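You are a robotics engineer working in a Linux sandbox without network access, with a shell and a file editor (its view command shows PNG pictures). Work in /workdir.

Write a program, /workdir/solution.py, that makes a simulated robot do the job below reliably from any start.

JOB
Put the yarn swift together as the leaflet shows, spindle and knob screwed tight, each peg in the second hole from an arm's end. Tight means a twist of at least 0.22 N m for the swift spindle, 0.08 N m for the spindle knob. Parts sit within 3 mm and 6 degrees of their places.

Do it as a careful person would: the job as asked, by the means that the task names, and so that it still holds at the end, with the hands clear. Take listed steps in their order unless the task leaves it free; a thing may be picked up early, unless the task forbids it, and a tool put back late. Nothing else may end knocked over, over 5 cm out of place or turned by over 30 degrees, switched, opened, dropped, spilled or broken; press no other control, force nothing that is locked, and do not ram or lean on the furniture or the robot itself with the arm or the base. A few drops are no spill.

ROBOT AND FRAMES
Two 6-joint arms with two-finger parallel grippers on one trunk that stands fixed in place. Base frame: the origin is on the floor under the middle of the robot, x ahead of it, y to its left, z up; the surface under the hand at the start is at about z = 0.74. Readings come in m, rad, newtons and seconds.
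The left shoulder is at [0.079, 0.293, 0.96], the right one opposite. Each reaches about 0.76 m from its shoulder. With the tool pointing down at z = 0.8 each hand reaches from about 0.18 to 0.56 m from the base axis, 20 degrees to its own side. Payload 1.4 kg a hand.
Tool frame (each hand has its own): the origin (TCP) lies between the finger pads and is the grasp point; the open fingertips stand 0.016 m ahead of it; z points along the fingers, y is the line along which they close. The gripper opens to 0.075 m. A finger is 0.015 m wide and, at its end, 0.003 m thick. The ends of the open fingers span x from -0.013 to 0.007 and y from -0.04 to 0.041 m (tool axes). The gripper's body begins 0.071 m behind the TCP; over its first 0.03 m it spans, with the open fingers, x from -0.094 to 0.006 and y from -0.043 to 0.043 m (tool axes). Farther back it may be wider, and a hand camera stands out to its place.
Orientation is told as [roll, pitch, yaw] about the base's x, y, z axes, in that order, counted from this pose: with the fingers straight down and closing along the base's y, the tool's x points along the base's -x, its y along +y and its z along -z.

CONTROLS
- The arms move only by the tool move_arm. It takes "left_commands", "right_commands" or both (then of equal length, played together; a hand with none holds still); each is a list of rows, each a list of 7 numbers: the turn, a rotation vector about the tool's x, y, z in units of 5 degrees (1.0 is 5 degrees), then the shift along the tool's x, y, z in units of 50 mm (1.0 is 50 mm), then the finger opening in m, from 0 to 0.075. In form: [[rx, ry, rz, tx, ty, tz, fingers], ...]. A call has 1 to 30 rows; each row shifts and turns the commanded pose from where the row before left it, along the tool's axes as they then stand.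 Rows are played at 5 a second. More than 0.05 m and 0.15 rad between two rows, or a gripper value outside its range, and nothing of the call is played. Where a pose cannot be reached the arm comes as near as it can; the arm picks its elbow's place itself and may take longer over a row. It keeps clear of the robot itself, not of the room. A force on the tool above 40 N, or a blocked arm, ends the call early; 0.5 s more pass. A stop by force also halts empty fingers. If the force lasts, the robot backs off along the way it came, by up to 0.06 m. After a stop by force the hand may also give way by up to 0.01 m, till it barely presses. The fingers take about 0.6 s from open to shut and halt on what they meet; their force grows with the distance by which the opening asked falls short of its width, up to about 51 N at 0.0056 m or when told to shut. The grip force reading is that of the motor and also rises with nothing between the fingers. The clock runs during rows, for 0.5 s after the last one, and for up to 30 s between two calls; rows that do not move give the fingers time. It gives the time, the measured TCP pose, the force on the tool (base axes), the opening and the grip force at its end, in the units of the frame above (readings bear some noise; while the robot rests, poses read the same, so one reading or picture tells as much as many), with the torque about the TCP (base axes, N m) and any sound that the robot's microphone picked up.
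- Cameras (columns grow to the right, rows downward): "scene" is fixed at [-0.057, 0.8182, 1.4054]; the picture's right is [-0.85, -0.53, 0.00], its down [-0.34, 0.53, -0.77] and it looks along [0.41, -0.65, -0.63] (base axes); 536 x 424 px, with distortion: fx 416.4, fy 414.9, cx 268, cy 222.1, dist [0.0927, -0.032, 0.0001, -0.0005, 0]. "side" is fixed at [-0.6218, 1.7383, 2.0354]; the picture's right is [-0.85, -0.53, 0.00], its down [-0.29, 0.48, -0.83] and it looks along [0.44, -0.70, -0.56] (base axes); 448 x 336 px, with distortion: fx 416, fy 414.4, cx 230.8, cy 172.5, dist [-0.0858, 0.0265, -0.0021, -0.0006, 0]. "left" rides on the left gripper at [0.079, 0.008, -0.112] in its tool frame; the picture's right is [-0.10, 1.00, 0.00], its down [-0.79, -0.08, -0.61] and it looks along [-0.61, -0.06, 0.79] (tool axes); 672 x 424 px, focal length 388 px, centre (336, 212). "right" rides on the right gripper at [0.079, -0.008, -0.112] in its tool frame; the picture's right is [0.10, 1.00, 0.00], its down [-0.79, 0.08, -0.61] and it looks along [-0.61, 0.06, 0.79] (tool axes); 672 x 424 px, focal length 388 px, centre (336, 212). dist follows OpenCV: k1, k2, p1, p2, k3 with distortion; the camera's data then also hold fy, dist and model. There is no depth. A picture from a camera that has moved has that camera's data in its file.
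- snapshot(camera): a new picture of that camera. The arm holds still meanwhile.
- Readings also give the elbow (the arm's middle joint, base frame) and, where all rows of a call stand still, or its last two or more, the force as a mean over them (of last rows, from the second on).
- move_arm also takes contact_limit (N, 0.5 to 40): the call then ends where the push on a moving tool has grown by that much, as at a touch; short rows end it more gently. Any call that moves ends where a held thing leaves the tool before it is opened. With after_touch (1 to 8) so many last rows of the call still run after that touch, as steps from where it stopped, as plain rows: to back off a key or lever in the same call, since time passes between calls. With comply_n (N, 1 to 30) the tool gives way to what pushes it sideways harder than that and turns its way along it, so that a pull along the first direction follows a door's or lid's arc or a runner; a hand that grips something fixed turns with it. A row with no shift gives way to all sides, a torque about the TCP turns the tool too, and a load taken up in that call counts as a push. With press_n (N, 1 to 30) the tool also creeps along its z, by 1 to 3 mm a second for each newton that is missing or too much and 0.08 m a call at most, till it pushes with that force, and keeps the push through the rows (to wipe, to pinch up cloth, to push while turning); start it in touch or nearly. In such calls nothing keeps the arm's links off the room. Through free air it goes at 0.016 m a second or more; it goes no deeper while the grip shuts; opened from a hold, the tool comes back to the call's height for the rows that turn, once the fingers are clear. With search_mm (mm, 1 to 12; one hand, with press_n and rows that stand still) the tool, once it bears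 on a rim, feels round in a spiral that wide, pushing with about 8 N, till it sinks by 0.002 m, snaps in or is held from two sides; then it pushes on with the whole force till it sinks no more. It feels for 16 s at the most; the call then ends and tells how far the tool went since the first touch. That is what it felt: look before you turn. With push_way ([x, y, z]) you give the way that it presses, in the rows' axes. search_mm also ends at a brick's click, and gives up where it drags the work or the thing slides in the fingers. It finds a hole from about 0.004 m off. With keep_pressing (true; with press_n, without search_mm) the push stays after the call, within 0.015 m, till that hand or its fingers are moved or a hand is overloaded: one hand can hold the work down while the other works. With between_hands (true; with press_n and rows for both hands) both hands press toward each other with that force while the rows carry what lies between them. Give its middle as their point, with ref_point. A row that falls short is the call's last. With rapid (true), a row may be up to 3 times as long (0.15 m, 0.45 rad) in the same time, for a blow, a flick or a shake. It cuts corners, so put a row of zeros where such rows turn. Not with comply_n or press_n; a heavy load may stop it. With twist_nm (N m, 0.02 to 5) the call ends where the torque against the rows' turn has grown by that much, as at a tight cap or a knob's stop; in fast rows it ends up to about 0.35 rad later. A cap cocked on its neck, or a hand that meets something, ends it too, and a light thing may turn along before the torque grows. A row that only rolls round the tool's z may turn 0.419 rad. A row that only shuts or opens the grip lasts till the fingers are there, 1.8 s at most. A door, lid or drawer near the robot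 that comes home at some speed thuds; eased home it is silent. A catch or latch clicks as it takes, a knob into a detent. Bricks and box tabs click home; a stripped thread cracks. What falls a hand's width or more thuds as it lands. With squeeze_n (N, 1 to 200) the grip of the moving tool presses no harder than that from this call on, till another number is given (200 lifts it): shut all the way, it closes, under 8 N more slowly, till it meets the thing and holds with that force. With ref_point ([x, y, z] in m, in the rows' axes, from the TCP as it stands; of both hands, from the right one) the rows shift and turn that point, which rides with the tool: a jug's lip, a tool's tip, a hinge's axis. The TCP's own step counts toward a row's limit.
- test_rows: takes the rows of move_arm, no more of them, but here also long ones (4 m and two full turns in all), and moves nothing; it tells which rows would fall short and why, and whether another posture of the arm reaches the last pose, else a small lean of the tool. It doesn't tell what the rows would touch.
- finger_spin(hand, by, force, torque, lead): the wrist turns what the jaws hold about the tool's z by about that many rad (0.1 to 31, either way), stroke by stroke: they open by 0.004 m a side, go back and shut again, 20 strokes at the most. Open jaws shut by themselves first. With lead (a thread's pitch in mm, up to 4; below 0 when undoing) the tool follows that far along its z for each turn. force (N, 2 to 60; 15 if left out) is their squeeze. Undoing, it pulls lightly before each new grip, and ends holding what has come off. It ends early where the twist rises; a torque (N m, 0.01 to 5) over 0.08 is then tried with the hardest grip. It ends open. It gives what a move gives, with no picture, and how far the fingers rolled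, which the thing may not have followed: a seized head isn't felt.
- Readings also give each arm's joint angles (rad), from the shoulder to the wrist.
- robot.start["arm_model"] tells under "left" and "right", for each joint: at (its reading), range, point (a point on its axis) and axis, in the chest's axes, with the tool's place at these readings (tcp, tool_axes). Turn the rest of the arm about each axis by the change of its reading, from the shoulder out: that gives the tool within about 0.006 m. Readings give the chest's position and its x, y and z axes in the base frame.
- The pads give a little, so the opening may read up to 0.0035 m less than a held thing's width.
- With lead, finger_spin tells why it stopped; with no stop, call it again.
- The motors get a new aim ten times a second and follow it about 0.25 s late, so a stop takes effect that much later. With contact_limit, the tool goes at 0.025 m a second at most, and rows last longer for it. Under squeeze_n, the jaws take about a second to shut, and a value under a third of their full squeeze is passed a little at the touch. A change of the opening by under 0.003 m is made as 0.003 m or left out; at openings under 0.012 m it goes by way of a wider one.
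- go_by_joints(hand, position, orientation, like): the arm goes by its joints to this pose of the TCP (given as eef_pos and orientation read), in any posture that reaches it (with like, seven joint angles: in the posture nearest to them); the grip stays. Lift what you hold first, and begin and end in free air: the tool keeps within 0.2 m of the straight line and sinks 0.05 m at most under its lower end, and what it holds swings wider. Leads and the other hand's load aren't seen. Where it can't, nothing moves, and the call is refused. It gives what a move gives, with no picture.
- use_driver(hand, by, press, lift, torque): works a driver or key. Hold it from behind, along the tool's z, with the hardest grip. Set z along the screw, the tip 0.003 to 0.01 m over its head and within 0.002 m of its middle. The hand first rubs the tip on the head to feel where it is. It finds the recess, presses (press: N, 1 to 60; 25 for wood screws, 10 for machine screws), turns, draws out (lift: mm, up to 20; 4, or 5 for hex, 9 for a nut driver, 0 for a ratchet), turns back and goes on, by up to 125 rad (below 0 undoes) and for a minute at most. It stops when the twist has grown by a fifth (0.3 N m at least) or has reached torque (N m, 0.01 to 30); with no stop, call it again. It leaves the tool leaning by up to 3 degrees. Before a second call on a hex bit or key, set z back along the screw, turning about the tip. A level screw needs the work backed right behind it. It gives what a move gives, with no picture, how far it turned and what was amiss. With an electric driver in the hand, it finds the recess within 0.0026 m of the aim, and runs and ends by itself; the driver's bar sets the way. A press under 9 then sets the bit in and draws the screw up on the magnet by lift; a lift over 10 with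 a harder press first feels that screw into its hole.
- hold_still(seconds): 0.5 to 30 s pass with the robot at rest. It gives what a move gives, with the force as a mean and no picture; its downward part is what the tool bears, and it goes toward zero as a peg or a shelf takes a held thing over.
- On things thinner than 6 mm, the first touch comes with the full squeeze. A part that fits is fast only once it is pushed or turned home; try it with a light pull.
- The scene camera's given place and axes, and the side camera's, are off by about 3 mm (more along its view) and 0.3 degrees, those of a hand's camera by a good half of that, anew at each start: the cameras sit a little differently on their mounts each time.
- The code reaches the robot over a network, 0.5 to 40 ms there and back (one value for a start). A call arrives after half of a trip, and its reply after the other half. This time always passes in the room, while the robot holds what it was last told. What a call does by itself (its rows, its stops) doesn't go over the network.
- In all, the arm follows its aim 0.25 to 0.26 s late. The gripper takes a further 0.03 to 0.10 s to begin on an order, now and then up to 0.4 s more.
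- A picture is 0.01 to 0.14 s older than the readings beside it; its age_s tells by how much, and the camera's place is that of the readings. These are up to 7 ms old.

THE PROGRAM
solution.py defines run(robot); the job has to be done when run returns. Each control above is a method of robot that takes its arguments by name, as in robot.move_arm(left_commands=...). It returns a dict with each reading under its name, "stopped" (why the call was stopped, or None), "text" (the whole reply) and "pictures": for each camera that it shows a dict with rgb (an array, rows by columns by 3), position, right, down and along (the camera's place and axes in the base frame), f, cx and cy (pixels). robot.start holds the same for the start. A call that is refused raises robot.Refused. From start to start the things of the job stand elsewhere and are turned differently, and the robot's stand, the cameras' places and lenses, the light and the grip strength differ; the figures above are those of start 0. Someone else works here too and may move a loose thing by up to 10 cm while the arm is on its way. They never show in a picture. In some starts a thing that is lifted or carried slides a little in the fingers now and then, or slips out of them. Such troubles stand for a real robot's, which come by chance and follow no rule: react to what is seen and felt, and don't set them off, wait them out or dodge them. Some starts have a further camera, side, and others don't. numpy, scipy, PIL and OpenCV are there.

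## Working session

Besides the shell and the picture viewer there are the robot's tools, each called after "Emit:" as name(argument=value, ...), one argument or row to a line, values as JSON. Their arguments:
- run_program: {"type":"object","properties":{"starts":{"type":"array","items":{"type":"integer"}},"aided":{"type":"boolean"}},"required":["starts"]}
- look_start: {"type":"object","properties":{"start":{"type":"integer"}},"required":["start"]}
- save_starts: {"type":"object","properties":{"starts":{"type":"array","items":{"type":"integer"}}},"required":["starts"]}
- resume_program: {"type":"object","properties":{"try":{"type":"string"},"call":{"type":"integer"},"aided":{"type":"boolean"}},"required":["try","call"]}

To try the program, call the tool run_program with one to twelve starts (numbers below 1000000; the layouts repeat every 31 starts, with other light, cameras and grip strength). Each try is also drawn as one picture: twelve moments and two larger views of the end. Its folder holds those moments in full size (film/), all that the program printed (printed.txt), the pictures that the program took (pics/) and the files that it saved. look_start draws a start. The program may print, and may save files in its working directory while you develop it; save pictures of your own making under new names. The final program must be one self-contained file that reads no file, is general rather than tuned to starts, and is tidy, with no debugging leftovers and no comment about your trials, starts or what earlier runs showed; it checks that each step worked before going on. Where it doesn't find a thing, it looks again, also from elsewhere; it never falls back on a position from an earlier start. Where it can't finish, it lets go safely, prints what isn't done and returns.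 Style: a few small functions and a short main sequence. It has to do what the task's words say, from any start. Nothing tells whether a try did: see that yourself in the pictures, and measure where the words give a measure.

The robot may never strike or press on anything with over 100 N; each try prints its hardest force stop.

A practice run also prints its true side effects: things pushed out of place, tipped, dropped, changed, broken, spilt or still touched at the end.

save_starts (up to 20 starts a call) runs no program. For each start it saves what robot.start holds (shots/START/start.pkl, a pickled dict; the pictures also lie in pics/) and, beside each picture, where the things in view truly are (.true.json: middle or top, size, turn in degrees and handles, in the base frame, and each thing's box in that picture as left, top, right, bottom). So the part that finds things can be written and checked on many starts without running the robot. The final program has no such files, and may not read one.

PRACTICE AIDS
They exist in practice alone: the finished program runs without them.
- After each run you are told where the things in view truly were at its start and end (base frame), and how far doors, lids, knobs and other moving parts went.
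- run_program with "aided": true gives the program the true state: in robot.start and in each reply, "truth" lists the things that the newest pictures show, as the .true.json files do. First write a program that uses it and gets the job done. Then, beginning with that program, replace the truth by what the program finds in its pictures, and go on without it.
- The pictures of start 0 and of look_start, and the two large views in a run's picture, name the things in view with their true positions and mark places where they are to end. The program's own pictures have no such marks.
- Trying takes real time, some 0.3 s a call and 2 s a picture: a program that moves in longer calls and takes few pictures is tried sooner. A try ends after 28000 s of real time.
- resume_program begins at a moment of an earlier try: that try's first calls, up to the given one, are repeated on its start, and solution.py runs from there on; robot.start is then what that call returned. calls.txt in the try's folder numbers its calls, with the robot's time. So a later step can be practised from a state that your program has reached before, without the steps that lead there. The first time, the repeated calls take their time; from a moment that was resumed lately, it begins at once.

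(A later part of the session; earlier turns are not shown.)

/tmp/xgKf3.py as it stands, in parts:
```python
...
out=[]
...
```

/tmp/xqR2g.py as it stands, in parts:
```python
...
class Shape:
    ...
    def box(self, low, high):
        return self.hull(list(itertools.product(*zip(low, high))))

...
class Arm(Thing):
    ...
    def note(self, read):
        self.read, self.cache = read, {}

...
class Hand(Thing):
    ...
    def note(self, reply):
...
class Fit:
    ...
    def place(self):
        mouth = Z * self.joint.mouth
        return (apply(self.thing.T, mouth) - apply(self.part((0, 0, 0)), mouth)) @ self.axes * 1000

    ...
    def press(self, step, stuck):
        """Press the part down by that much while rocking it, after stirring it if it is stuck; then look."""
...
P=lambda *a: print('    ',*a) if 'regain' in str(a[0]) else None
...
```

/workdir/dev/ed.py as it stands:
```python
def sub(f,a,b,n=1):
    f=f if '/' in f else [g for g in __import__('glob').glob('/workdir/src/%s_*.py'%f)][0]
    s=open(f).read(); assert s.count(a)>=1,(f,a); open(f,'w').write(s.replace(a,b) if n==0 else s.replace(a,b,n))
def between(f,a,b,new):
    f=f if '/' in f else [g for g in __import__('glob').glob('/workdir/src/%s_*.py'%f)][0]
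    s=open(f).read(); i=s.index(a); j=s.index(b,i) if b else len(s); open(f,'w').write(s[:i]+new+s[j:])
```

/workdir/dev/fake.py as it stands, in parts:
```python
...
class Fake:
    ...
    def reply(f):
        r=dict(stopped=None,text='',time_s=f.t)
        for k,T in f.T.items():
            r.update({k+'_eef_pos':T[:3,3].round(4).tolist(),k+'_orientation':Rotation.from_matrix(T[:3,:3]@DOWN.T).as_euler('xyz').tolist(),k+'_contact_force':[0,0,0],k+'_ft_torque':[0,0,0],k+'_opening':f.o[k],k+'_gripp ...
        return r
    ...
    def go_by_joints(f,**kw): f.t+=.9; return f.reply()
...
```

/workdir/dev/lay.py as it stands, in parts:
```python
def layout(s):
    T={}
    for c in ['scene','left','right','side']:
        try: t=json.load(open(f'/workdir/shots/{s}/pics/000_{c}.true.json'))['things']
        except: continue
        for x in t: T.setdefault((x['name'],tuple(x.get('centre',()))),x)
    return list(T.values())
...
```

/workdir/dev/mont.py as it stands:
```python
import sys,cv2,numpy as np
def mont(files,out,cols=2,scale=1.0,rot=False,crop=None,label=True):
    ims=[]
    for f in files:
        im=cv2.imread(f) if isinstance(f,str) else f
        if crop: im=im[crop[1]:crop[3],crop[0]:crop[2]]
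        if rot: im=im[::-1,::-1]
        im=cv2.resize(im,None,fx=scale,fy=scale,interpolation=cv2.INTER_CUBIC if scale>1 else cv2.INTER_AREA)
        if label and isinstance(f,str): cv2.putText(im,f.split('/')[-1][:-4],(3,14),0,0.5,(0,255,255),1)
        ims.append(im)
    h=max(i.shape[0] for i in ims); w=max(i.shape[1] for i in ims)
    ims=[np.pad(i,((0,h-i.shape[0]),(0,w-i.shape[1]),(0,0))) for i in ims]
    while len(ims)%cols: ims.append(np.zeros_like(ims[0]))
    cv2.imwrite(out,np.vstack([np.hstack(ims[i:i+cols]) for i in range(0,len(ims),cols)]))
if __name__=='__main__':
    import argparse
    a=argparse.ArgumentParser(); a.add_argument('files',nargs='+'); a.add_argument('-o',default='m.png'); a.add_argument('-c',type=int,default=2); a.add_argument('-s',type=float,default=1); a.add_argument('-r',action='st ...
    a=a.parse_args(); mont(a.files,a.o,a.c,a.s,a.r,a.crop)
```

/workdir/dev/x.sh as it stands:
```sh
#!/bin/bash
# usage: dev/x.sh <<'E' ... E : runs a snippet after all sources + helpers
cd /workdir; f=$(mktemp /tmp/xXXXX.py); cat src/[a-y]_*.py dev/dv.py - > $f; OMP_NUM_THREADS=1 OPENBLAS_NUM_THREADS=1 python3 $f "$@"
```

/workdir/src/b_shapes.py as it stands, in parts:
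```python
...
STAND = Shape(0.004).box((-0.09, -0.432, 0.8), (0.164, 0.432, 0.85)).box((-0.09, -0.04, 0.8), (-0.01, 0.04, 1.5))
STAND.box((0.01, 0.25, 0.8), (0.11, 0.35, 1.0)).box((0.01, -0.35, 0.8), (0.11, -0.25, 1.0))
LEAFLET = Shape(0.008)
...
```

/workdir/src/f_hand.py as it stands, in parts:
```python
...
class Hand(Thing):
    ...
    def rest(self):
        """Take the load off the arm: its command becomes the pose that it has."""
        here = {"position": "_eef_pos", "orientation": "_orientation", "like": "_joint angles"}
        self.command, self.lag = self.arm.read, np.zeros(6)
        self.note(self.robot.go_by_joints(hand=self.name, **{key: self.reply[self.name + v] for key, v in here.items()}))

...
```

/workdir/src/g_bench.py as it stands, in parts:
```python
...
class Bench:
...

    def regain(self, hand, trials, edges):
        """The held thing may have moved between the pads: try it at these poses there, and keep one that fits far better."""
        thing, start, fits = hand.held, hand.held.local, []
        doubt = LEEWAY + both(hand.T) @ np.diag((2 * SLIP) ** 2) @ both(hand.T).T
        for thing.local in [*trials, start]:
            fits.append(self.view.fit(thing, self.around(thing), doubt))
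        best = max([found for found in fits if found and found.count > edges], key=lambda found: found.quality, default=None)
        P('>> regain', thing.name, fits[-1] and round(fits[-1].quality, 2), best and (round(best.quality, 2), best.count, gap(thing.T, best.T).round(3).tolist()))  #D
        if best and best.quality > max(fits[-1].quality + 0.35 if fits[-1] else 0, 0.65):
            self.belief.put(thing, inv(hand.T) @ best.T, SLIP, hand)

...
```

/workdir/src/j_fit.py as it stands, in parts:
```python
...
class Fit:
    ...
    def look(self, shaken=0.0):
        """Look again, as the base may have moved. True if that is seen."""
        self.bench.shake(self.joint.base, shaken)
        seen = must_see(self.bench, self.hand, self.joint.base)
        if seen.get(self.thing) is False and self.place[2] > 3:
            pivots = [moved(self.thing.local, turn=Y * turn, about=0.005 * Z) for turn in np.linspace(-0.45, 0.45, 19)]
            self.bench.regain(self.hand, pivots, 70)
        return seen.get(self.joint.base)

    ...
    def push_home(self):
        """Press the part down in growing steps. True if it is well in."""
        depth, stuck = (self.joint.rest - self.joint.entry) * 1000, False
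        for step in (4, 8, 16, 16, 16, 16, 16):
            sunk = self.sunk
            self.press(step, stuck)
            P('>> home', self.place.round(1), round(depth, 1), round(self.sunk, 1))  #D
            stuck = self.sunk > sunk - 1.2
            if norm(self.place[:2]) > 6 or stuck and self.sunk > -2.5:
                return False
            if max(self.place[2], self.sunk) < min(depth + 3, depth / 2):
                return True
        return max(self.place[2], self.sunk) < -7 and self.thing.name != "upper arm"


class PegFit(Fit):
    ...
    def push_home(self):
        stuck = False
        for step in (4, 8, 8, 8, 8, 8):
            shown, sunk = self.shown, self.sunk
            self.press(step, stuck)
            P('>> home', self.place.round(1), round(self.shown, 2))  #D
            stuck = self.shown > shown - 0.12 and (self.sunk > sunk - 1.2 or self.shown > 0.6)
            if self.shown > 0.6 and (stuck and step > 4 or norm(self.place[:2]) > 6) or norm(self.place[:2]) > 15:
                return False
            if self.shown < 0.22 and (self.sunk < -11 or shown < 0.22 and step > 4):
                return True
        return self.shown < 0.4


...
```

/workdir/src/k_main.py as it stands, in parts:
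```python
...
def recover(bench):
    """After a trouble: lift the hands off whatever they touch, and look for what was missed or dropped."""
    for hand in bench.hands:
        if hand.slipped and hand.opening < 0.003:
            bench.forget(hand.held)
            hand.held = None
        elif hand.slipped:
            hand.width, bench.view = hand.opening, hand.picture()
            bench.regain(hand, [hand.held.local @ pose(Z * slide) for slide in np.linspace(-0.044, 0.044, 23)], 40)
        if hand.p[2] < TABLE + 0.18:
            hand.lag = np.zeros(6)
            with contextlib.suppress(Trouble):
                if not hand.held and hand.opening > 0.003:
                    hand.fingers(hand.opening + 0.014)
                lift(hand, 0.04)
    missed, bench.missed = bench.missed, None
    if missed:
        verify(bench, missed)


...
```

```bash
cd /workdir && sed -n 135,167p src/b_shapes.py; tail -40 runs/049_start1107/log.txt | cut -c1-260
```

```text
FINGER = [(x, y, 0.0165) for x in (-0.004, 0.007) for y in (0, 0.002)] + [(0.008, 0.007, -0.015), (-0.022, 0.006, -0.015),
                                                                          (-0.022, 0, -0.015), (0.008, 0, -0.015)]
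KNUCKLE = FINGER[4:] + [(x, y, z) for x in (-0.055, 0.009) for y in (0, 0.023) for z in (-0.055, -0.072)]


@functools.cache
def gripper(millimetres):
    """A hand at this opening, in its tool frame: body, motor, wrist, camera and fingers."""
    shape = Shape(0.002).box((-0.11, -0.043, -0.101), (0.008, 0.043, -0.064))
    shape.box((-0.08, -0.035, -0.27), (-0.008, 0.035, -0.1)).box((-0.01, -0.015, -0.17), (0.066, 0.015, -0.125))
    shape.box((0.064, -0.024, -0.142), (0.107, 0.024, -0.113))
    for side in (-1, 1):
        for piece in (FINGER, KNUCKLE):
            shape.hull((np.array(piece) + Y * millimetres / 2000) * [1, side, 1])
    return shape


FINGER_OUTLINE = [  # mm, in the left hand's tool frame, fully open
    (8.9, -38.3, 9.0, 8.8, -42.8, -15.2), (9.0, -44.0, -19.0, 8.6, -59.6, -54.9), (8.6, -60.1, -57.4, 8.8, -60.0, -62.4),
    (-43.2, -36.3, -44.0, -6.0, -36.0, 9.0), (-2.1, -37.0, 13.6, 4.5, -37.1, 14.0), (7.5, -36.9, 12.0, 7.5, -38.4, 12.3),
    (8.7, 43.6, -14.1, 8.8, 39.6, 8.0), (8.7, 57.3, -47.8, 8.9, 44.8, -18.5), (8.9, 59.1, -71.2, 8.7, 59.2, -56.0),
    (-8.1, 37.6, 13.7, -39.2, 38.5, -28.8), (1.8, 38.5, 18.3, -4.9, 38.3, 17.5), (7.7, 39.4, 12.0, 7.7, 38.0, 12.2),
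    (8.5, 25.0, -65.5, 8.8, 7.3, -65.6)]


def finger_outline(sign):
    """The open fingers as the hand's own camera sees them; the right hand is the left one's mirror image."""
    shape, mirror = Shape(radius=1.0), np.array([1, sign, 1])
    for a, b in np.reshape(FINGER_OUTLINE, (-1, 2, 3)) / 1000:
        sight = unit(np.array([0.079, 0.008, -0.112]) - a)
        out = unit(np.cross(b - a, sight))
        shape.edge(a * mirror, b * mirror, unit(out + sight) * mirror, unit(out - sight) * mirror, SMOOTH)
    return shape
== checkpoint trouble_582 call 582 t 749
   #583 749.9s l 4r  [0.2796, 0.341, 0.9089] F [-0.5, 0.5, -0.1] M [0.03, -0.02, 0.02] g 0.0120 60 left hand out of reach, approached as far as the arm can: row 1 (row 1: the arm would meet the robot's body; short by 0.01 m and 0.0 rad)
   REFUSED go_by_joints it found no way there; nothing moved
TROUBLE set_peg it found no way there; nothing moved
== checkpoint trouble_583 call 583 t 750
   #584 750.7s l 4r  [0.2796, 0.341, 0.9089] F [-0.3, -0.3, -0.6] M [0.0, 0.02, 0.02] g 0.0120 59 left hand out of reach, approached as far as the arm can: row 1 (row 1: the arm would meet the robot's body; short by 0.01 m and 0.0 rad)
   REFUSED go_by_joints it found no way there; nothing moved
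TROUBLE set_peg it found no way there; nothing moved
== checkpoint trouble_584 call 584 t 751
   #585 751.5s l 4r  [0.2797, 0.3411, 0.9089] F [0.2, 0.4, -0.3] M [0.01, -0.02, 0.0] g 0.0120 59 left hand out of reach, approached as far as the arm can: row 1 (row 1: the arm would meet the robot's body; short by 0.01 m and 0.0 rad)
   REFUSED go_by_joints it found no way there; nothing moved
TROUBLE set_peg it found no way there; nothing moved
== checkpoint trouble_585 call 585 t 752
   #586 752.3s l 4r  [0.2797, 0.3411, 0.909] F [-1.2, 0.5, -1.7] M [0.0, 0.0, 0.02] g 0.0120 59 left hand out of reach, approached as far as the arm can: row 1 (row 1: the arm would meet the robot's body; short by 0.01 m and 0.0 rad)
   REFUSED go_by_joints it found no way there; nothing moved
TROUBLE set_peg it found no way there; nothing moved
== checkpoint trouble_586 call 586 t 752
   #587 753.1s l 4r  [0.2797, 0.3411, 0.909] F [-0.6, 0.9, 0.4] M [0.03, 0.01, 0.0] g 0.0120 59 left hand out of reach, approached as far as the arm can: row 1 (row 1: the arm would meet the robot's body; short by 0.011 m and 0.0 rad)
   REFUSED go_by_joints it found no way there; nothing moved
TROUBLE set_peg it found no way there; nothing moved
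== checkpoint trouble_587 call 587 t 753
   #588 753.9s l 4r  [0.2797, 0.3411, 0.909] F [-0.5, -0.9, -0.3] M [0.03, -0.01, 0.02] g 0.0120 59 left hand out of reach, approached as far as the arm can: row 1 (row 1: the arm would meet the robot's body; short by 0.009 m and 0.0 rad)
   REFUSED go_by_joints it found no way there; nothing moved
TROUBLE set_peg it found no way there; nothing moved
== checkpoint trouble_588 call 588 t 754
   #589 754.6s l 4r  [0.2797, 0.3411, 0.909] F [-0.4, -0.2, -1.0] M [0.02, -0.01, -0.04] g 0.0120 59 left hand out of reach, approached as far as the arm can: row 1 (row 1: the arm would meet the robot's body; short by 0.01 m and 0.0 rad)
   REFUSED go_by_joints it found no way there; nothing moved
TROUBLE set_peg it found no way there; nothing moved
== checkpoint trouble_589 call 589 t 755
   #590 760.0s l 20r  [0.3411, -0.1177, 0.8329] F [0.4, 0.1, 1.5] M [0.04, 0.03, 0.02] g 0.0120 59 
 look 183 left block(-1,1,-2|0.3) peg(-0,0,-2|3.3)
   #592 761.6s l 4r  [0.3392, -0.1183, 0.8077] F [0.4, 1.7, -0.1] M [-0.03, 0.0, -0.01] g 0.0120 59 
   #593 762.9s l 1r  [0.3396, -0.118, 0.8078] F [-0.1, 0.7, 0.9] M [-0.01, 0.0, 0.05] g 0.0262 0 
   #594 764.2s l 4r  [0.3385, -0.1164, 0.8456] F [0.7, -0.8, -0.9] M [0.01, -0.01, 0.0] g 0.0262 0 
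 look 184 left block peg! peg!
   #596 766.9s l 8r  [0.3074, -0.0421, 0.9158] F [-0.1, -0.8, 0.0] M [0.0, 0.03, 0.02] g 0.0749 0 
 look 185 left block(1,2,1|0.3) peg! peg!
      cand peg False 0.92 86 [0.322, -0.079, 0.748] [-57.3   0.1]
   found peg [0.322, -0.079, 0.748] lying
   #598 775.2s l 25r  [0.1666, 0.5749, 0.9549] F [0.0, 0.1, 0.7] M [-0.04, 0.0, 0.0] g 0.0749 0 
```

```bash
cd /workdir && sed -n 930,953p runs/049_start1107/log.txt | cut -c1-330; for d in 013_start18 015_start2 017_start3 017_start7 023_start0 023_start14 026_start25 029_start56 035_start363 035_start371; do echo $d; grep -n -A2 "robot's body" runs/$d/log.txt | head -3 | cut -c1-300; done
```

```text
>> peck peg [ 0.8 -0.2] [ 0.4 -1.1 -8.6] [-0.1 -0.  -0. ]
 look 177 left Uarm(0,-2,1|4.0) Ufoot Larm Lfoot spindle peg knob peg! ring. peg. peg!
>>   then [1.3 0.5 0. ] 0.58
   #570 733.9s l 5r  [0.2689, 0.3262, 0.8757] F [-3.0, -0.9, 5.3] M [0.04, 0.08, 0.05] g 0.0120 58 
 look 178 left Uarm(0,1,-0|1.5) Ufoot Larm Lfoot spindle. peg peg. knob peg! ring. peg!
>> home [ 2.1 -0.6 -0.6] 0.58
   #572 738.1s l 15r  [0.2779, 0.3256, 0.876] F [-4.3, -0.9, 5.6] M [0.05, 0.1, 0.05] g 0.0120 59 
 look 179 left Uarm(-0,1,-1|6.2) Ufoot(-1,-0,-0|0.9) Larm Lfoot spindle peg ring. knob peg! peg. peg!
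>> home [ -6.6 -17.3   0.4] 0.58
   #574 740.3s l 2r  [0.2811, 0.3246, 0.9095] F [0.2, -0.4, -0.8] M [-0.01, -0.03, 0.0] g 0.0120 59 
 look 180 left Larm(1,-1,1|0.6) Uarm(0,0,0|1.0) Ufoot Lfoot(-2,-0,-1|0.2) spindle peg ring. knob peg! peg. peg!
>> regain peg 0.44 None
>>   top [ -4.6 -21.9  23. ]
   #576 744.4s l 10r  [0.2765, 0.3403, 0.8781] F [-0.2, 1.1, 1.2] M [0.02, -0.05, -0.01] g 0.0120 59 
>> peck peg [ 0.8 -0.2] [-1.  -3.3 -8.7] [ 0.6 -0.5  0.2]
 look 181 left Uarm(1,-1,0|3.8) Ufoot Larm Lfoot spindle peg peg! knob ring. peg. peg!
>>   then [-0.5 -1.4 -0.1] 0.61
   #578 746.2s l 2r  [0.2799, 0.3413, 0.9087] F [-0.6, -0.1, -0.2] M [0.0, -0.03, 0.02] g 0.0120 59 
 look 182 left Larm(1,1,0|0.5) Uarm(0,1,0|0.8) Ufoot Lfoot spindle peg ring. peg(5,2,1|0.9) knob peg.
>>   top [ 7.7 -7.8 22.9]
   #580 747.6s l 9r  [0.28, 0.3413, 0.9088] F [-0.4, -0.2, -0.2] M [0.0, 0.01, 0.01] g 0.0120 59 left hand out of reach, approached as far as the arm can: row 1 (row 1: the arm would meet the robot's body; short by 0.012 m and 0.017 rad)
   #581 748.4s l go_by_joints {'position': [0.28, 0.3413, 0.9088], 'orientation': [-0.022, -0.658, 0.403], 'like': [-0.119, -0.623, 0.0, 2.625, 0.496, 1.721, 0.227]} [0.28, 0.3412, 0.909] F [-0.6, 0.3, 0.0] M [-0.04, -0.03, -0.01] g 0.0120 59 
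TROUBLE set_peg the left arm was stopped: it fell short
== checkpoint trouble_581 call 581 t 748
013_start18
19:   #12 17.7s l 1r  [0.2708, 0.1541, 0.7643] F [-1.5, 0.4, 1.4] M [-0.01, 0.02, -0.03] g 0.0640 0 left hand out of reach, approached as far as the arm can: row 1 (row 1: the arm would meet the robot's body; short by 0.004 m and 0.0 rad)
20:   #13 18.4s l 1r  [0.2703, 0.1547, 0.7632] F [0.2, -0.3, 0.7] M [0.0, 0.01, -0.02] g 0.0640 0 left hand out of reach, approached as far as the arm can: row 1 (row 1: the arm would meet the robot's body; short by 0.004 m and 0.0 rad)
21-   #14 19.7s l 1r  [0.2704, 0.1548, 0.7635] F [0.4, -0.3, -0.1] M [-0.01, -0.06, -0.04] g 0.0436 59 
015_start2
20:   #18 43.6s l 2r {'press_n': 5, 'search_mm': 4, 'push_way': [0.6683687985175436, 0.007930901900216225, 0.7437877721253989]} [0.2008, -0.2297, 0.8255] F [0.5, -0.2, 7.0] M [0.01, 0.02, -0.01] g 0.0134 52 left_mean force: [0.12, 0.43, 5.33] | left hand out of reach, approached as far as the arm ca
21-   #19 44.3s l go_by_joints {'position': [0.2008, -0.2297, 0.8255], 'orientation': [0.113, -0.874, -1.971], 'like': [1.211, 0.737, 0.0, 1.651, -0.028, 1.112, -0.513]} [0.2012, -0.2301, 0.8272] F [-1.3, 1.5, 0.3] M [-0.03, 0.0, 0.02] g 0.0134 52 
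22- look 7 left Uarm(1,-3,1|0.2) peg
017_start3
104:   #79 103.1s r 3r  [0.2663, 0.2228, 0.8143] F [0.9, -1.3, 3.5] M [-0.09, -0.05, -0.01] g 0.0122 52 right hand out of reach, approached as far as the arm can: row 2 (row 2: the arm would meet the robot's body; short by 0.003 m and 0.017 rad)
105-   #80 104.5s r 4r  [0.2797, 0.2144, 0.8169] F [-0.2, -0.2, 4.7] M [-0.11, 0.01, -0.02] g 0.0122 52 
106-   #81 105.2s r 1r  [0.2818, 0.2132, 0.8161] F [-0.9, 1.6, 5.7] M [-0.12, 0.08, -0.02] g 0.0122 52 
017_start7
106:   #80 101.7s r 4r  [0.2151, 0.1966, 0.8337] F [0.8, 2.7, -0.4] M [0.05, -0.03, 0.02] g 0.0125 59 right hand out of reach, approached as far as the arm can: row 4 (row 4: the arm would meet the robot's body; short by 0.011 m and 0.035 rad)
107:   #81 102.4s r 3r  [0.2141, 0.197, 0.8333] F [0.2, 0.3, 2.6] M [-0.03, -0.03, 0.02] g 0.0125 59 right hand out of reach, approached as far as the arm can: row 1 (row 1: the arm would meet the robot's body; short by 0.008 m and 0.017 rad)
108-   #82 103.7s r 4r  [0.2332, 0.1892, 0.8327] F [-1.2, -1.0, 0.2] M [0.03, -0.08, 0.01] g 0.0125 59 
023_start0
388:   #250 374.8s l 1r  [0.2263, -0.1813, 0.7768] F [-1.3, 0.3, 0.8] M [0.06, 0.0, -0.02] g 0.0517 0 left hand out of reach, approached as far as the arm can: row 1 (row 1: the arm would meet the robot's body; short by 0.008 m and 0.017 rad)
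389:   #251 375.5s l 1r  [0.2263, -0.1812, 0.7767] F [0.6, -0.2, 0.0] M [-0.01, 0.0, -0.02] g 0.0517 0 left hand out of reach, approached as far as the arm can: row 1 (row 1: the arm would meet the robot's body; short by 0.008 m and 0.017 rad)
390-   #252 376.3s l 1r  [0.2261, -0.1799, 0.7773] F [-0.6, 0.3, 0.0] M [-0.05, -0.01, 0.01] g 0.0310 51 
023_start14
590:   #353 494.6s l 3r  [0.1982, -0.148, 0.8358] F [0.2, 0.1, 0.2] M [0.02, 0.02, 0.03] g 0.0455 0 left hand out of reach, approached as far as the arm can: row 1 (row 1: the arm would meet the robot's body; short by 0.019 m and 0.0 rad)
591- look 121 left Uarm block peg peg peg
592:   #355 496.1s l 3r  [0.1964, -0.1518, 0.8425] F [0.3, -0.6, -0.5] M [-0.03, 0.03, 0.02] g 0.0455 0 left hand out of reach, approached as far as the arm can: row 3 (row 3: the arm would meet the robot's body; short by 0.015 m and 0.0 rad)
026_start25
65:   #36 103.2s l 2r  [0.2098, -0.0817, 0.8047] F [0.4, -0.1, -0.5] M [0.0, 0.0, 0.01] g 0.0571 0 left hand out of reach, approached as far as the arm can: row 2 (row 2: the arm would meet the robot's body; short by 0.007 m and 0.0 rad)
66-   #37 103.9s l go_by_joints {'position': [0.2098, -0.0817, 0.8047], 'orientation': [-0.173, -0.063, -1.478], 'like': [1.155, 0.834, 0.0, 1.351, 0.951, 1.388, -0.326]} [0.2103, -0.0813, 0.805] F [-0.4, -0.2, 0.5] M [-0.02, 0.0, 0.01] g 0.0571 0 
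67-TROUBLE lay_foot the left arm was stopped: it fell short
029_start56
40:   #23 71.0s l 2r  [0.1657, 0.034, 0.7835] F [0.9, -1.0, -0.5] M [0.04, 0.0, -0.02] g 0.0000 36 left hand out of reach, approached as far as the arm can: row 2 (row 2: the arm would meet the robot's body; short by 0.007 m and 0.0 rad)
41-   #24 71.8s l go_by_joints {'position': [0.1657, 0.034, 0.7835], 'orientation': [-0.651, -0.063, -1.466], 'like': [0.946, 0.723, 0.0, 1.826, 0.908, 0.988, -0.635]} [0.1658, 0.0344, 0.7832] F [0.3, -0.4, 1.0] M [0.0, 0.01, 0.02] g 0.0000 36 
42-TROUBLE job the left arm was stopped: it fell short
035_start363
670:   #471 647.1s l 7r  [0.3056, 0.2583, 0.8585] F [-0.4, -0.6, 21.6] M [-0.12, 3.73, 0.28] g 0.0315 59 left hand out of reach, approached as far as the arm can: row 3 (row 3: the arm would meet the robot's body; short by 0.003 m and 0.035 rad) | stops so far: 1, the hardest at 46 N
671-   #472 647.9s l go_by_joints {'position': [0.3056, 0.2583, 0.8585], 'orientation': [-0.04, -0.77, 0.187], 'like': [0.304, -0.442, 0.0, 2.815, 0.045, 1.868, 0.361]} [0.3061, 0.2583, 0.8588] F [1.0, 0.4, 1.1] M [-0.02, 0.72, 0.09] g 0.0315 58 stops so far: 1, the hardest at 46 N
672-TROUBLE mount the left arm was stopped: it fell short
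035_start371
1419:   #872 1249.4s r 16r  [0.2708, 0.234, 0.8714] F [-1.9, 2.2, 1.8] M [-0.03, 0.24, 0.09] g 0.0126 50 right hand out of reach, approached as far as the arm can: row 8 (row 8: the arm would meet the robot's body; short by 0.012 m and 0.052 rad)
1420-   #873 1250.2s r go_by_joints {'position': [0.2708, 0.234, 0.8714], 'orientation': [0.073, -0.873, 0.41], 'like': [1.318, 0.808, 0.0, 1.299, 0.346, 2.161, 0.656]} [0.2701, 0.2348, 0.8726] F [0.5, 0.5, -0.3] M [-0.11, 0.08, 0.05] g 0.0126 50 
1421-TROUBLE set_peg the right arm was stopped: it fell short
```

```bash
cd /workdir && python3 - <<'E'
import glob,re
for f in sorted(glob.glob('runs/049_*/log.txt')):
    L=[l.strip() for l in open(f) if l.startswith('>>') or l.startswith('TROU')]
    on=False; out=[]
    for l in L:
        if l.startswith('>> fit peg'): on=True; out.append('\n   %s:'%l.split()[4])
        elif on and l.startswith('>>   then'): out.append('t'+l.split()[-1])
        elif on and l.startswith('>> home'): out.append('H'+l.split()[-1])
        elif on and l.startswith('>> regain'): out.append('R')
        elif on and l.startswith('TROU'): out.append('!!')
    print(f[5:18],' '.join(out))
E
```

```text
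049_start1100 
   0.29: t0.85 H0.04 
   0.6: t0.04 H-0.02 
   0.58: t1.04 t0.88 t0.17 H0.14 H0.01 
   0.59: t0.98 t0.2 H0.04
049_start1101 
   0.31: t0.21 H0.04 H0.1 
   0.3: t-0.02 H0.04 
   0.75: t0.01 H0.01 
   0.91: t0.37 H-0.01
049_start1102 
   0.28: t0.51 H0.46 H0.1 
   0.32: t0.1 H-0.01 
   0.29: t0.8 t0.64 t0.8 t1.02 t0.1 H0.1 H-0.01 
   0.6: t0.98 t0.25 H-0.02
049_start1103 
049_start1104 
   0.58: t0.17 H0.01 
   0.63: t-0.01 H-0.01 
   0.92: t0.01 H0.01 
   0.55: t0.95 H0.04 H0.01
049_start1105 
   0.3: t0.26 H-0.02 
   0.31: t0.66 t0.71 t0.66 t0.66 t0.04 H0.04 
   0.6: t0.01 H0.03 
   0.73: t0.17 H-0.02
049_start1106 
   0.31: t0.72 t0.71 t1.11 t0.04 H0.1 
   0.32: t0.32 H-0.01 
   0.62: t0.01 H0.01 
   0.75: t-0.01 H0.01
049_start1107 
   0.28: t0.82 t1.33 t1.05 t0.99 t0.1 H-0.02 
   0.6: t0.34 H0.01 
   0.59: t0.88 t0.93 t1.04 t0.2 H0.01 
   0.56: R R t1.47 R t1.33 R t1.31 R t1.31 R t1.36 R t1.42 R t0.58 H0.58 H0.63 R t1.53 R t0.61 R t0.58 H0.61 H0.58 R t0.58 H0.58 H0.58 R t0.61 !! !! !! !! !! !! !! !! !!
049_start1108 
   0.6: t0.01 H-0.02 
   0.55: t0.25 H0.22 H0.02 
   0.6: t0.47 H0.03 
   0.57: t0.04 H0.01
049_start1109 
   0.57: t0.12 H0.01 
   0.58: t0.01 H0.04 
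   0.61: t0.06 H0.04 
   0.75: t0.9 t0.1 H-0.01
049_start1110 
   0.27: t0.04 H-0.02 
   0.3: t0.04 H-0.02 
   0.76: t0.03 H0.01 
   0.91: t0.44 H0.01
049_start1111 
   0.27: t0.15 H0.04 H0.04 
   0.3: t0.04 H0.04 
   0.31: t0.83 t0.32 H0.04 H-0.02 
   0.29: t0.82 t0.82 t0.77 t0.04 H0.04
```

```bash
cd /workdir && PYTHONPATH=dev python3 - <<'E'
from ed import *
sub('j','self.bench.regain(self.hand, pivots, 70)','self.bench.regain(self.hand, pivots)')
sub('g','def regain(self, hand, trials, edges):','def regain(self, hand, trials):')
sub('g','found and found.count > edges]','found and found.count > 40]')
sub('k','np.linspace(-0.044, 0.044, 23)], 40)','np.linspace(-0.044, 0.044, 23)])')
sub('j','''            self.press(step, stuck)
            P('>> home', self.place.round(1), round(self.shown, 2))  #D''','''            self.press(step, stuck and shown < 0.5)
            P('>> home', self.place.round(1), round(self.shown, 2))  #D''')
sub('j','if self.shown > 0.6 and (stuck and step > 4','if self.shown > 0.5 and (stuck and step > 4')
sub('b','STAND.box((0.01, 0.25, 0.8), (0.11, 0.35, 1.0)).box((0.01, -0.35, 0.8), (0.11, -0.25, 1.0))','STAND.box((0.01, 0.24, 0.8), (0.128, 0.36, 1.0)).box((0.01, -0.36, 0.8), (0.128, -0.24, 1.0))')
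sub('f','''        self.note(self.robot.go_by_joints(hand=self.name, **{key: self.reply[self.name + v] for key, v in here.items()}))''','''        with contextlib.suppress(self.robot.Refused):
            self.note(self.robot.go_by_joints(hand=self.name, **{key: self.reply[self.name + v] for key, v in here.items()}))''')
E
grep -n "regain" src/*.py; grep -h ">> regain" runs/04[6-9]*/log.txt | awk '{print $3}' | sort | uniq -c; grep -h ">> regain" runs/04[1-9]*/log.txt | grep -v None | head -30; cat dev/t_det2.py | head -40; cat dev/dv.py | head -70
```

```text
src/g_bench.py:194:    def regain(self, hand, trials):
src/g_bench.py:201:        P('>> regain', thing.name, fits[-1] and round(fits[-1].quality, 2), best and (round(best.quality, 2), best.count, gap(thing.T, best.T).round(3).tolist()))  #D
src/j_fit.py:72:            self.bench.regain(self.hand, pivots)
src/k_main.py:13:            bench.regain(hand, [hand.held.local @ pose(Z * slide) for slide in np.linspace(-0.044, 0.044, 23)])
     14 peg
      3 spindle
>> regain upper arm 0.23 (np.float64(0.44), 125, [-0.0, -0.0, 0.0, 0.002, -0.001, -0.0])
>> regain upper arm 0.53 (np.float64(0.56), 128, [0.0, 0.0, -0.001, -0.009, 0.008, -0.001])
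>> regain upper arm 0.47 (np.float64(0.5), 128, [0.0, 0.0, -0.001, -0.011, 0.011, -0.002])
>> regain upper arm 0.34 (np.float64(0.35), 125, [0.0, 0.001, 0.009, 0.019, -0.022, -0.002])
>> regain upper arm 0.41 (np.float64(0.41), 128, [-0.001, 0.0, 0.008, -0.001, -0.001, -0.001])
>> regain upper arm 0.35 (np.float64(0.35), 122, [0.001, 0.001, 0.01, 0.022, -0.024, -0.001])
>> regain upper arm 0.4 (np.float64(0.41), 123, [-0.0, 0.001, 0.01, 0.006, -0.007, 0.0])
>> regain upper arm 0.35 (np.float64(0.35), 127, [-0.0, 0.0, 0.008, 0.01, -0.013, -0.003])
>> regain upper arm 0.41 (np.float64(0.42), 127, [-0.0, 0.001, 0.01, 0.002, -0.003, -0.0])
>> regain lower arm 0.96 (np.float64(0.96), 130, [-0.0, -0.001, -0.008, -0.002, 0.0, -0.003])
>> regain spindle 0.2 (np.float64(0.42), 137, [-0.004, 0.001, -0.002, -0.009, -0.141, -0.001])
>> regain spindle 0.32 (np.float64(0.42), 146, [-0.003, 0.0, -0.005, -0.006, 0.058, -0.001])
>> regain spindle 0.37 (np.float64(0.39), 136, [-0.004, 0.0, -0.002, 0.003, -0.13, 0.001])
exec(open('/workdir/dev/lay.py').read())
class R0:
    def __init__(r,s): r.start=pickle.load(open('shots/%d/start.pkl'%s,'rb'))
    def snapshot(r,camera): return r.start
def err(t,tr):
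    c=[u for u in tr if u.name.split()[-1]==t.name.split()[-1]]
    if not c: return None,'?'
    u=min(c,key=lambda u:norm(u.p-t.p)); ax=2 if abs(u.T[2,2])<.6 else 0
    y=np.degrees(wrap(heading(t.T[:3,ax])-heading(u.T[:3,ax]),2*np.pi if ax==2 else np.pi)) if ax==2 or u.shape.radius>.1 else 0
    return u,(norm(u.p-t.p)*1000,y)
for s in map(int,sys.argv[1:]):
    B=Bench(R0(s)); tr=truth_things(layout(s%31)); pic=B.robot.start['pictures']['scene']
    v=View(pic,B.belief.enter(Thing("camera", local=stated_pose(pic)), [0.004] * 3 + [0.005] * 3)); t0=time.time(); how={}
    for t in list(B.parts.values())[:6]:
        B.find(v,t)
        if t in B.things: how[t]='s'
    for h in B.hands:
        seen=B.look(h)
        for t in seen:
            if t in how: how[t]+={True:'+',False:'!',None:'.'}[seen[t]]
        B.search()
        for t in B.parts.values():
            if t in B.things and t not in how: how[t]=h.name[0]
    out=[]
    for t in B.parts.values():
        nm=t.name.replace('lower ','L').replace('upper ','U')[:3]
        if t not in how: out.append(nm+' -'); continue
        u,e=err(t,tr)
        if t.name=='leaflet': continue
        if not u or e[0]>12 or abs(e[1])>8 or '!' in how[t]: out.append('%s %s %s'%(nm,how[t],'?' if not u else '%.0f/%.0f'%e))
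    print(s,' | '.join(out))
# development helpers (exec'd after the sources)
import pickle,sys,time,json,io,os,glob
sys.path.insert(0,'/workdir/dev')
from mont import mont
np.set_printoptions(suppress=True,linewidth=200,precision=2)
NAMES={'lower swift foot':'lower foot','upper swift foot':'upper foot','bearing ring':'ring','yarn peg':'peg','swift spindle':'spindle','spindle knob':'knob','peg block':'block'}
def shape_of(n):
    return {'lower foot':LOWER_FOOT,'upper foot':UPPER_FOOT,'ring':RING,'lower arm':LOWER_ARM,'upper arm':UPPER_ARM,'peg':PEG,'spindle':SPINDLE,'knob':KNOB,'block':BLOCK}.get(n)
def truth_things(truth):
    out=[]
    for t in truth:
        n=t['name']
        if 'size' not in t or n=='leaflet': continue
        n=NAMES.get(n) or ('upper arm' if t['tilt']>90 else 'lower arm')
        R=rot(Z*np.radians(t['yaw']))
        if n=='spindle' and t['tilt']>20: R=R@rot(Y*np.radians(t['tilt']))
        out.append(Thing(n,shape_of(n),pose(t['centre'],R)))
    return out
def draw(view,things,scale=2,gamma=1.0,spacing=4.0,only=None):
    im=(255*(np.clip(view.rgb,0,255)[:,:,::-1]/255)**gamma).astype(np.uint8)
    im=cv2.resize(im,None,fx=scale,fy=scale,interpolation=cv2.INTER_CUBIC)
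    for t in only or things:
        if not len(t.shape.edges): continue
        rows,nr,ol=view.edges(t,[o for o in things if o is not t],spacing)
        if not len(rows): continue
        px=view.project(apply(t.T,rows[:,:3])); off,w=view.probe(px,nr,ol,rows[:,12]==HOLE,4)
        for u,o,k in zip(px,off,w):
            c=(0,255,0) if abs(o)<1.5 and k>.25 else (0,0,255)
            q=(u+0.5)*scale-0.5
            cv2.circle(im,(int(round(q[0]*8)),int(round(q[1]*8))),8 if scale>1.5 else 5,c,-1,cv2.LINE_AA,3)
    return im
def Tof(read,side):
    return pose(read[side+'_eef_pos'],Rotation.from_euler('xyz',read[side+'_orientation']).as_matrix()@DOWN)
def fmt(d): return '%s mm %s deg'%((np.asarray(d[:3])*1000).round(1),np.degrees(d[3:]).round(1))
class _P(pickle.Pickler):
    def persistent_id(s,o):
        if hasattr(o,'_is_robot'): return 'robot'
        if isinstance(o,Shape) and len(o.edges)==0 and len(o.hulls)==8: return ('gripper',round(o.hulls[4][1][:,1].max()*-2000))
        if isinstance(o,(type,Shape,Thing)):
            for k,v in globals().items():
                if v is o and (k.isupper() or isinstance(o,type) and o.__module__==Shape.__module__): return k
def dumps(o):
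    f=io.BytesIO(); _P(f).dump(o); return f.getvalue()
def loads(b,robot=None):
    u=pickle.Unpickler(io.BytesIO(b)); u.persistent_load=lambda k: robot if k=='robot' else gripper(k[1]) if isinstance(k,tuple) else globals()[k]; return u.load()
def load_looks(run):
    L=[];f=open(sorted(glob.glob('/workdir/runs/%s*'%run))[0]+'/looks.pkl','rb')
    while True:
        try: L.append(pickle.load(f))
        except EOFError: return L
def scene_of(l):
    v=View(dict(l['pic'],rgb=cv2.imdecode(l['pic']['png'],1)),Thing('c',local=l['cam']))
    return v,[Thing(n,shape_of(n),T) for n,T in l['things'] if shape_of(n)]+[Thing('h',gripper(round(o*500)*2),T) for T,o in l['hands']]
def get_looks(run,idx):
    f=open(sorted(glob.glob('/workdir/runs/%s'%run)+glob.glob('/workdir/runs/%s_*'%run))[0]+'/looks.pkl','rb'); out={}
    for i in range(max(idx)+1):
        l=pickle.load(f)
        if i in idx: out[i]=l
    return [out[i] for i in idx]
def overlay(l,sc,label='',crop=None,raw=False):
    v,th=scene_of(l)
    if raw: v.rgb=cv2.imdecode(l['pic']['png'],1); th=[]
    im=draw(v,th,sc,float(os.environ.get('GAMMA',0.85)))[::-1,::-1]
    if crop: a,b,c,d=[int(int(x)*sc) for x in crop]; im=im[b:d,a:c]
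    im=np.ascontiguousarray(im); cv2.putText(im,label,(3,16),0,0.55,(0,255,255),1); return im
class _R:
    _is_robot=True
def replay(l,verbose=True):
    """re-run Bench.look on a recorded state"""
    B=loads(l['state'],_R()); h=B.hands[l['side']=='right']
```

```bash
cd /workdir && cat dev/lay.py; ls shots | tr '\n' ' '; dev/x.sh <<'E'
exec(open('/workdir/dev/lay.py').read())
for s in range(31):
    for t in layout(s):
        if t['name']=='swift spindle': print(s,t['tilt'],np.round(t['centre'],3),end=' | ')
E
```

```text
def layout(s):
    T={}
    for c in ['scene','left','right','side']:
        try: t=json.load(open(f'/workdir/shots/{s}/pics/000_{c}.true.json'))['things']
        except: continue
        for x in t: T.setdefault((x['name'],tuple(x.get('centre',()))),x)
    return list(T.values())
def topdown(things,label='',sc=420,extra=None):
    im=np.full((int(.75*sc),int(1.2*sc),3),255,np.uint8)
    px=lambda p:np.stack([(0.75-np.asarray(p)[...,1])*sc,(0.8-np.asarray(p)[...,0])*sc],-1).astype(np.int32)
    for sg in (1,-1):
        for r in (.49,.6): cv2.circle(im,tuple(px(shoulder(sg)).tolist()),int(r*sc),(220,220,220),1)
    col={'lower foot':(0,120,0),'upper foot':(0,200,120),'lower arm':(200,0,0),'upper arm':(250,150,0),'ring':(120,120,120),'knob':(0,0,255),'spindle':(200,0,200),'peg':(0,0,0),'block':(100,170,220)}
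    for t in sorted(things,key=lambda t:t.name!='block'):
        for _,c in t.shape.hulls: cv2.fillConvexPoly(im,cv2.convexHull(px(apply(t.T,c))),col.get(t.name,(180,180,180)))
    for a,b in extra or []: cv2.line(im,tuple(px(a).tolist()),tuple(px(b).tolist()),(0,0,255),1)
    cv2.putText(im,str(label),(3,16),0,.55,(0,0,0),1); cv2.rectangle(im,(0,0),(im.shape[1]-1,im.shape[0]-1),(0,0,0))
    return im
class FakeArm: local=np.zeros(18)
class FakeHand:
    def __init__(s,sign): s.sign=sign; s.name='left' if sign>0 else 'right'; s.T=pose([.3,.3*sign,.95],DOWN); s.arm=FakeArm()
    def joints(s,poses): return inverse(s.sign,poses)
    def __repr__(s): return s.name[0]
def fixtures(truth):
    l=[t for t in truth if t['name']=='leaflet']
    return [Thing('stand',STAND)]+[Thing('leaflet',LEAFLET,pose([*t['centre'][:2],TABLE],rot(Z*np.radians(t['yaw']+90)))) for t in l]
0 1 10 100 101 102 103 104 105 106 107 108 109 11 110 111 112 113 114 115 116 117 118 119 12 13 14 15 16 17 18 19 2 20 21 22 23 24 25 26 27 28 29 3 30 4 5 6 7 8 9 0 0 [ 0.43 -0.01  0.8 ] | 1 90 [0.56 0.04 0.76] | 2 90 [0.55 0.08 0.76] | 3 90 [0.61 0.05 0.76] | 4 90 [ 0.55 -0.07  0.76] | 5 2 [0.45 0.04 0.8 ] | 6 90 [ 0.49 -0.08  0.76] | 7 90 [ 0.5  -0.08  0.76] | 8 0 [ 0.52 -0.12  0.8 ] | 9 90 [0.47 0.13 0.76] | 10 90 [0.55 0.02 0.76] | 11 90 [ 0.6  -0.06  0.76] | 12 108 [0.54 0.08 0.76] | 13 90 [0.56 0.12 0.76] | 14 90 [ 0.53 -0.12  0.76] | 15 0 [0.52 0.02 0.8 ] | 16 90 [ 0.58 -0.08  0.76] | 17 0 [0.47 0.01 0.8 ] | 18 90 [ 0.48 -0.03  0.76] | 19 90 [0.61 0.02 0.76] | 20 107 [ 0.54 -0.07  0.76] | 21 90 [ 0.54 -0.12  0.76] | 22 90 [0.54 0.16 0.76] | 23 90 [0.46 0.14 0.76] | 24 90 [0.64 0.16 0.76] | 25 90 [ 0.65 -0.25  0.76] | 26 90 [0.44 0.15 0.76] | 27 90 [ 0.55 -0.04  0.76] | 28 90 [ 0.6  -0.07  0.76] | 29 90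 [ 0.59 -0.    0.76] | 30 90 [0.64 0.11 0.76] | 
```

```bash
cd /workdir && sed -n 70,90p dev/dv.py; grep -n "spindle" runs/049_start1105/log.txt | head -24 | cut -c1-200; ls -d runs/*_start* | awk -F_start '{ if ($2%31==12 || $2%31==20) print $0}' | tr '\n' ' '; diff bak/src_049/g_bench.py src/g_bench.py; diff bak/src_049/i_steps.py src/i_steps.py
```

```text
    B=loads(l['state'],_R()); h=B.hands[l['side']=='right']
    h.picture=lambda: View(dict(l['pic'],rgb=cv2.imdecode(l['pic']['png'],1)),h.camera)
    return B,h
40:      cand spindle False 0.73 58 [0.541, -0.068, 0.757] [-55.1   1.4]
41:   found spindle [0.541, -0.069, 0.757] lying
44: look 8 left Lfoot(-1,-1,1|0.1) Larm Uarm spindle(0,-0,0|0.7) block ring knob peg. peg. Ufoot.
58:    truth spindle [0.542, -0.066, 0.756] y85 est y-164 est-true [-1.5 -1.7  1. ]
64: look 10 left Lfoot(-3,-4,-2|0.2) knob(0,-0,0|0.9) Uarm spindle(-0,-0,-1|1.7) ring block Larm
94: look 18 left Lfoot Ufoot Uarm ring spindle(-0,0,-0|0.9) block.
96: look 19 left Lfoot(0,1,-0|0.2) Ufoot Uarm ring(1,1,0|0.1) spindle block.
101: look 20 left Lfoot(-0,1,-0|0.3) Ufoot Uarm ring(-1,-1,-0|0.0) block spindle
105: look 21 left Lfoot Ufoot(2,0,0|0.2) Uarm block ring spindle! peg. peg. spindle!
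108:PLAN spindle inf None None
109:PLAN relay spindle 4.6 ('right', array([ 0.  ,  0.4 , -0.01,  0.03,  0.  ]), array([0.33, 0.24]))
113: look 22 right spindle(-1,0,-1|3.0) ring Lfoot
116: look 23 right spindle ring Lfoot
120: look 24 right spindle ring(-1,1,1|0.1) Lfoot
122: look 25 right Larm(1,-2,-1|0.3) Ufoot(-1,1,-1|0.1) spindle Lfoot knob.
126: look 26 right Larm(-0,0,1|0.2) spindle(0,-2,-0|0.6) Ufoot knob Lfoot
127:PLAN spindle 2.9 left [ 3.14  0.9  -0.01  0.03  0.  ]
132: look 27 left Lfoot(-1,-1,1|0.8) Ufoot(-1,-0,-0|0.6) spindle Larm block peg peg peg peg. ring. Uarm
135: look 28 left Lfoot(0,0,-1|0.3) spindle(-1,-0,1|0.3) Ufoot! block. Larm peg peg peg. peg ring. Uarm. Ufoot!
139: look 29 left Lfoot(1,0,1|0.3) Ufoot spindle Larm Uarm peg peg peg. peg. block. ring.
140:>> fit spindle left -0.68 [ 0.78  0.77  1.91  0.43  2.24 -1.54]
142: look 30 left Ufoot Lfoot spindle ring Larm block.
144: look 31 left Lfoot(1,0,0|0.2) Ufoot spindle ring Larm.
146:>> peck spindle [0 6] [1.  6.7 0.4] [ 0.2 -0.2  0.1]
runs/012_start12 runs/013_start12 runs/023_start12 runs/024_start12 runs/025_start12 runs/025_start20 runs/026_start20 runs/028_start20 runs/028_start51 runs/029_start20 runs/029_start51 runs/031_start20 runs/032_start20 runs/033_start206 runs/034_start322 runs/041_start392 runs/042_start415 runs/049_start1105 44c44
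<         return SLIDE * [1, 1, 1, 1, 1, 4 if lies(thing) else 1]
---
>         return SLIDE * ([1, 1, 1, 20, 20, 4] if lies(thing) else 1)
194c194
<     def regain(self, hand, trials, edges):
---
>     def regain(self, hand, trials):
200c200
<         best = max([found for found in fits if found and found.count > edges], key=lambda found: found.quality, default=None)
---
>         best = max([found for found in fits if found and found.count > 40], key=lambda found: found.quality, default=None)
257c257
<             spread = np.diag([0.007, 0.007, 0.001] + ([0.15] * 3 if lies(thing) and not is_bar(thing) else [0.005, 0.005, 0.04]))
---
>             spread = np.diag([0.007, 0.007, 0.001] + ([0.04, 0.04, 0.15] if lies(thing) and not is_bar(thing) else [0.005, 0.005, 0.04]))
214,215c214
<     roll = 30 if lies(thing) else 1
<     bench.belief.put(thing, levelled(thing.T, rest_for(thing)), play(thing) * [3, 3, 2, roll, roll, 3])
---
>     bench.belief.put(thing, levelled(thing.T, rest_for(thing)), play(thing) * [3, 3, 2, 1.5, 1.5, 3])
```

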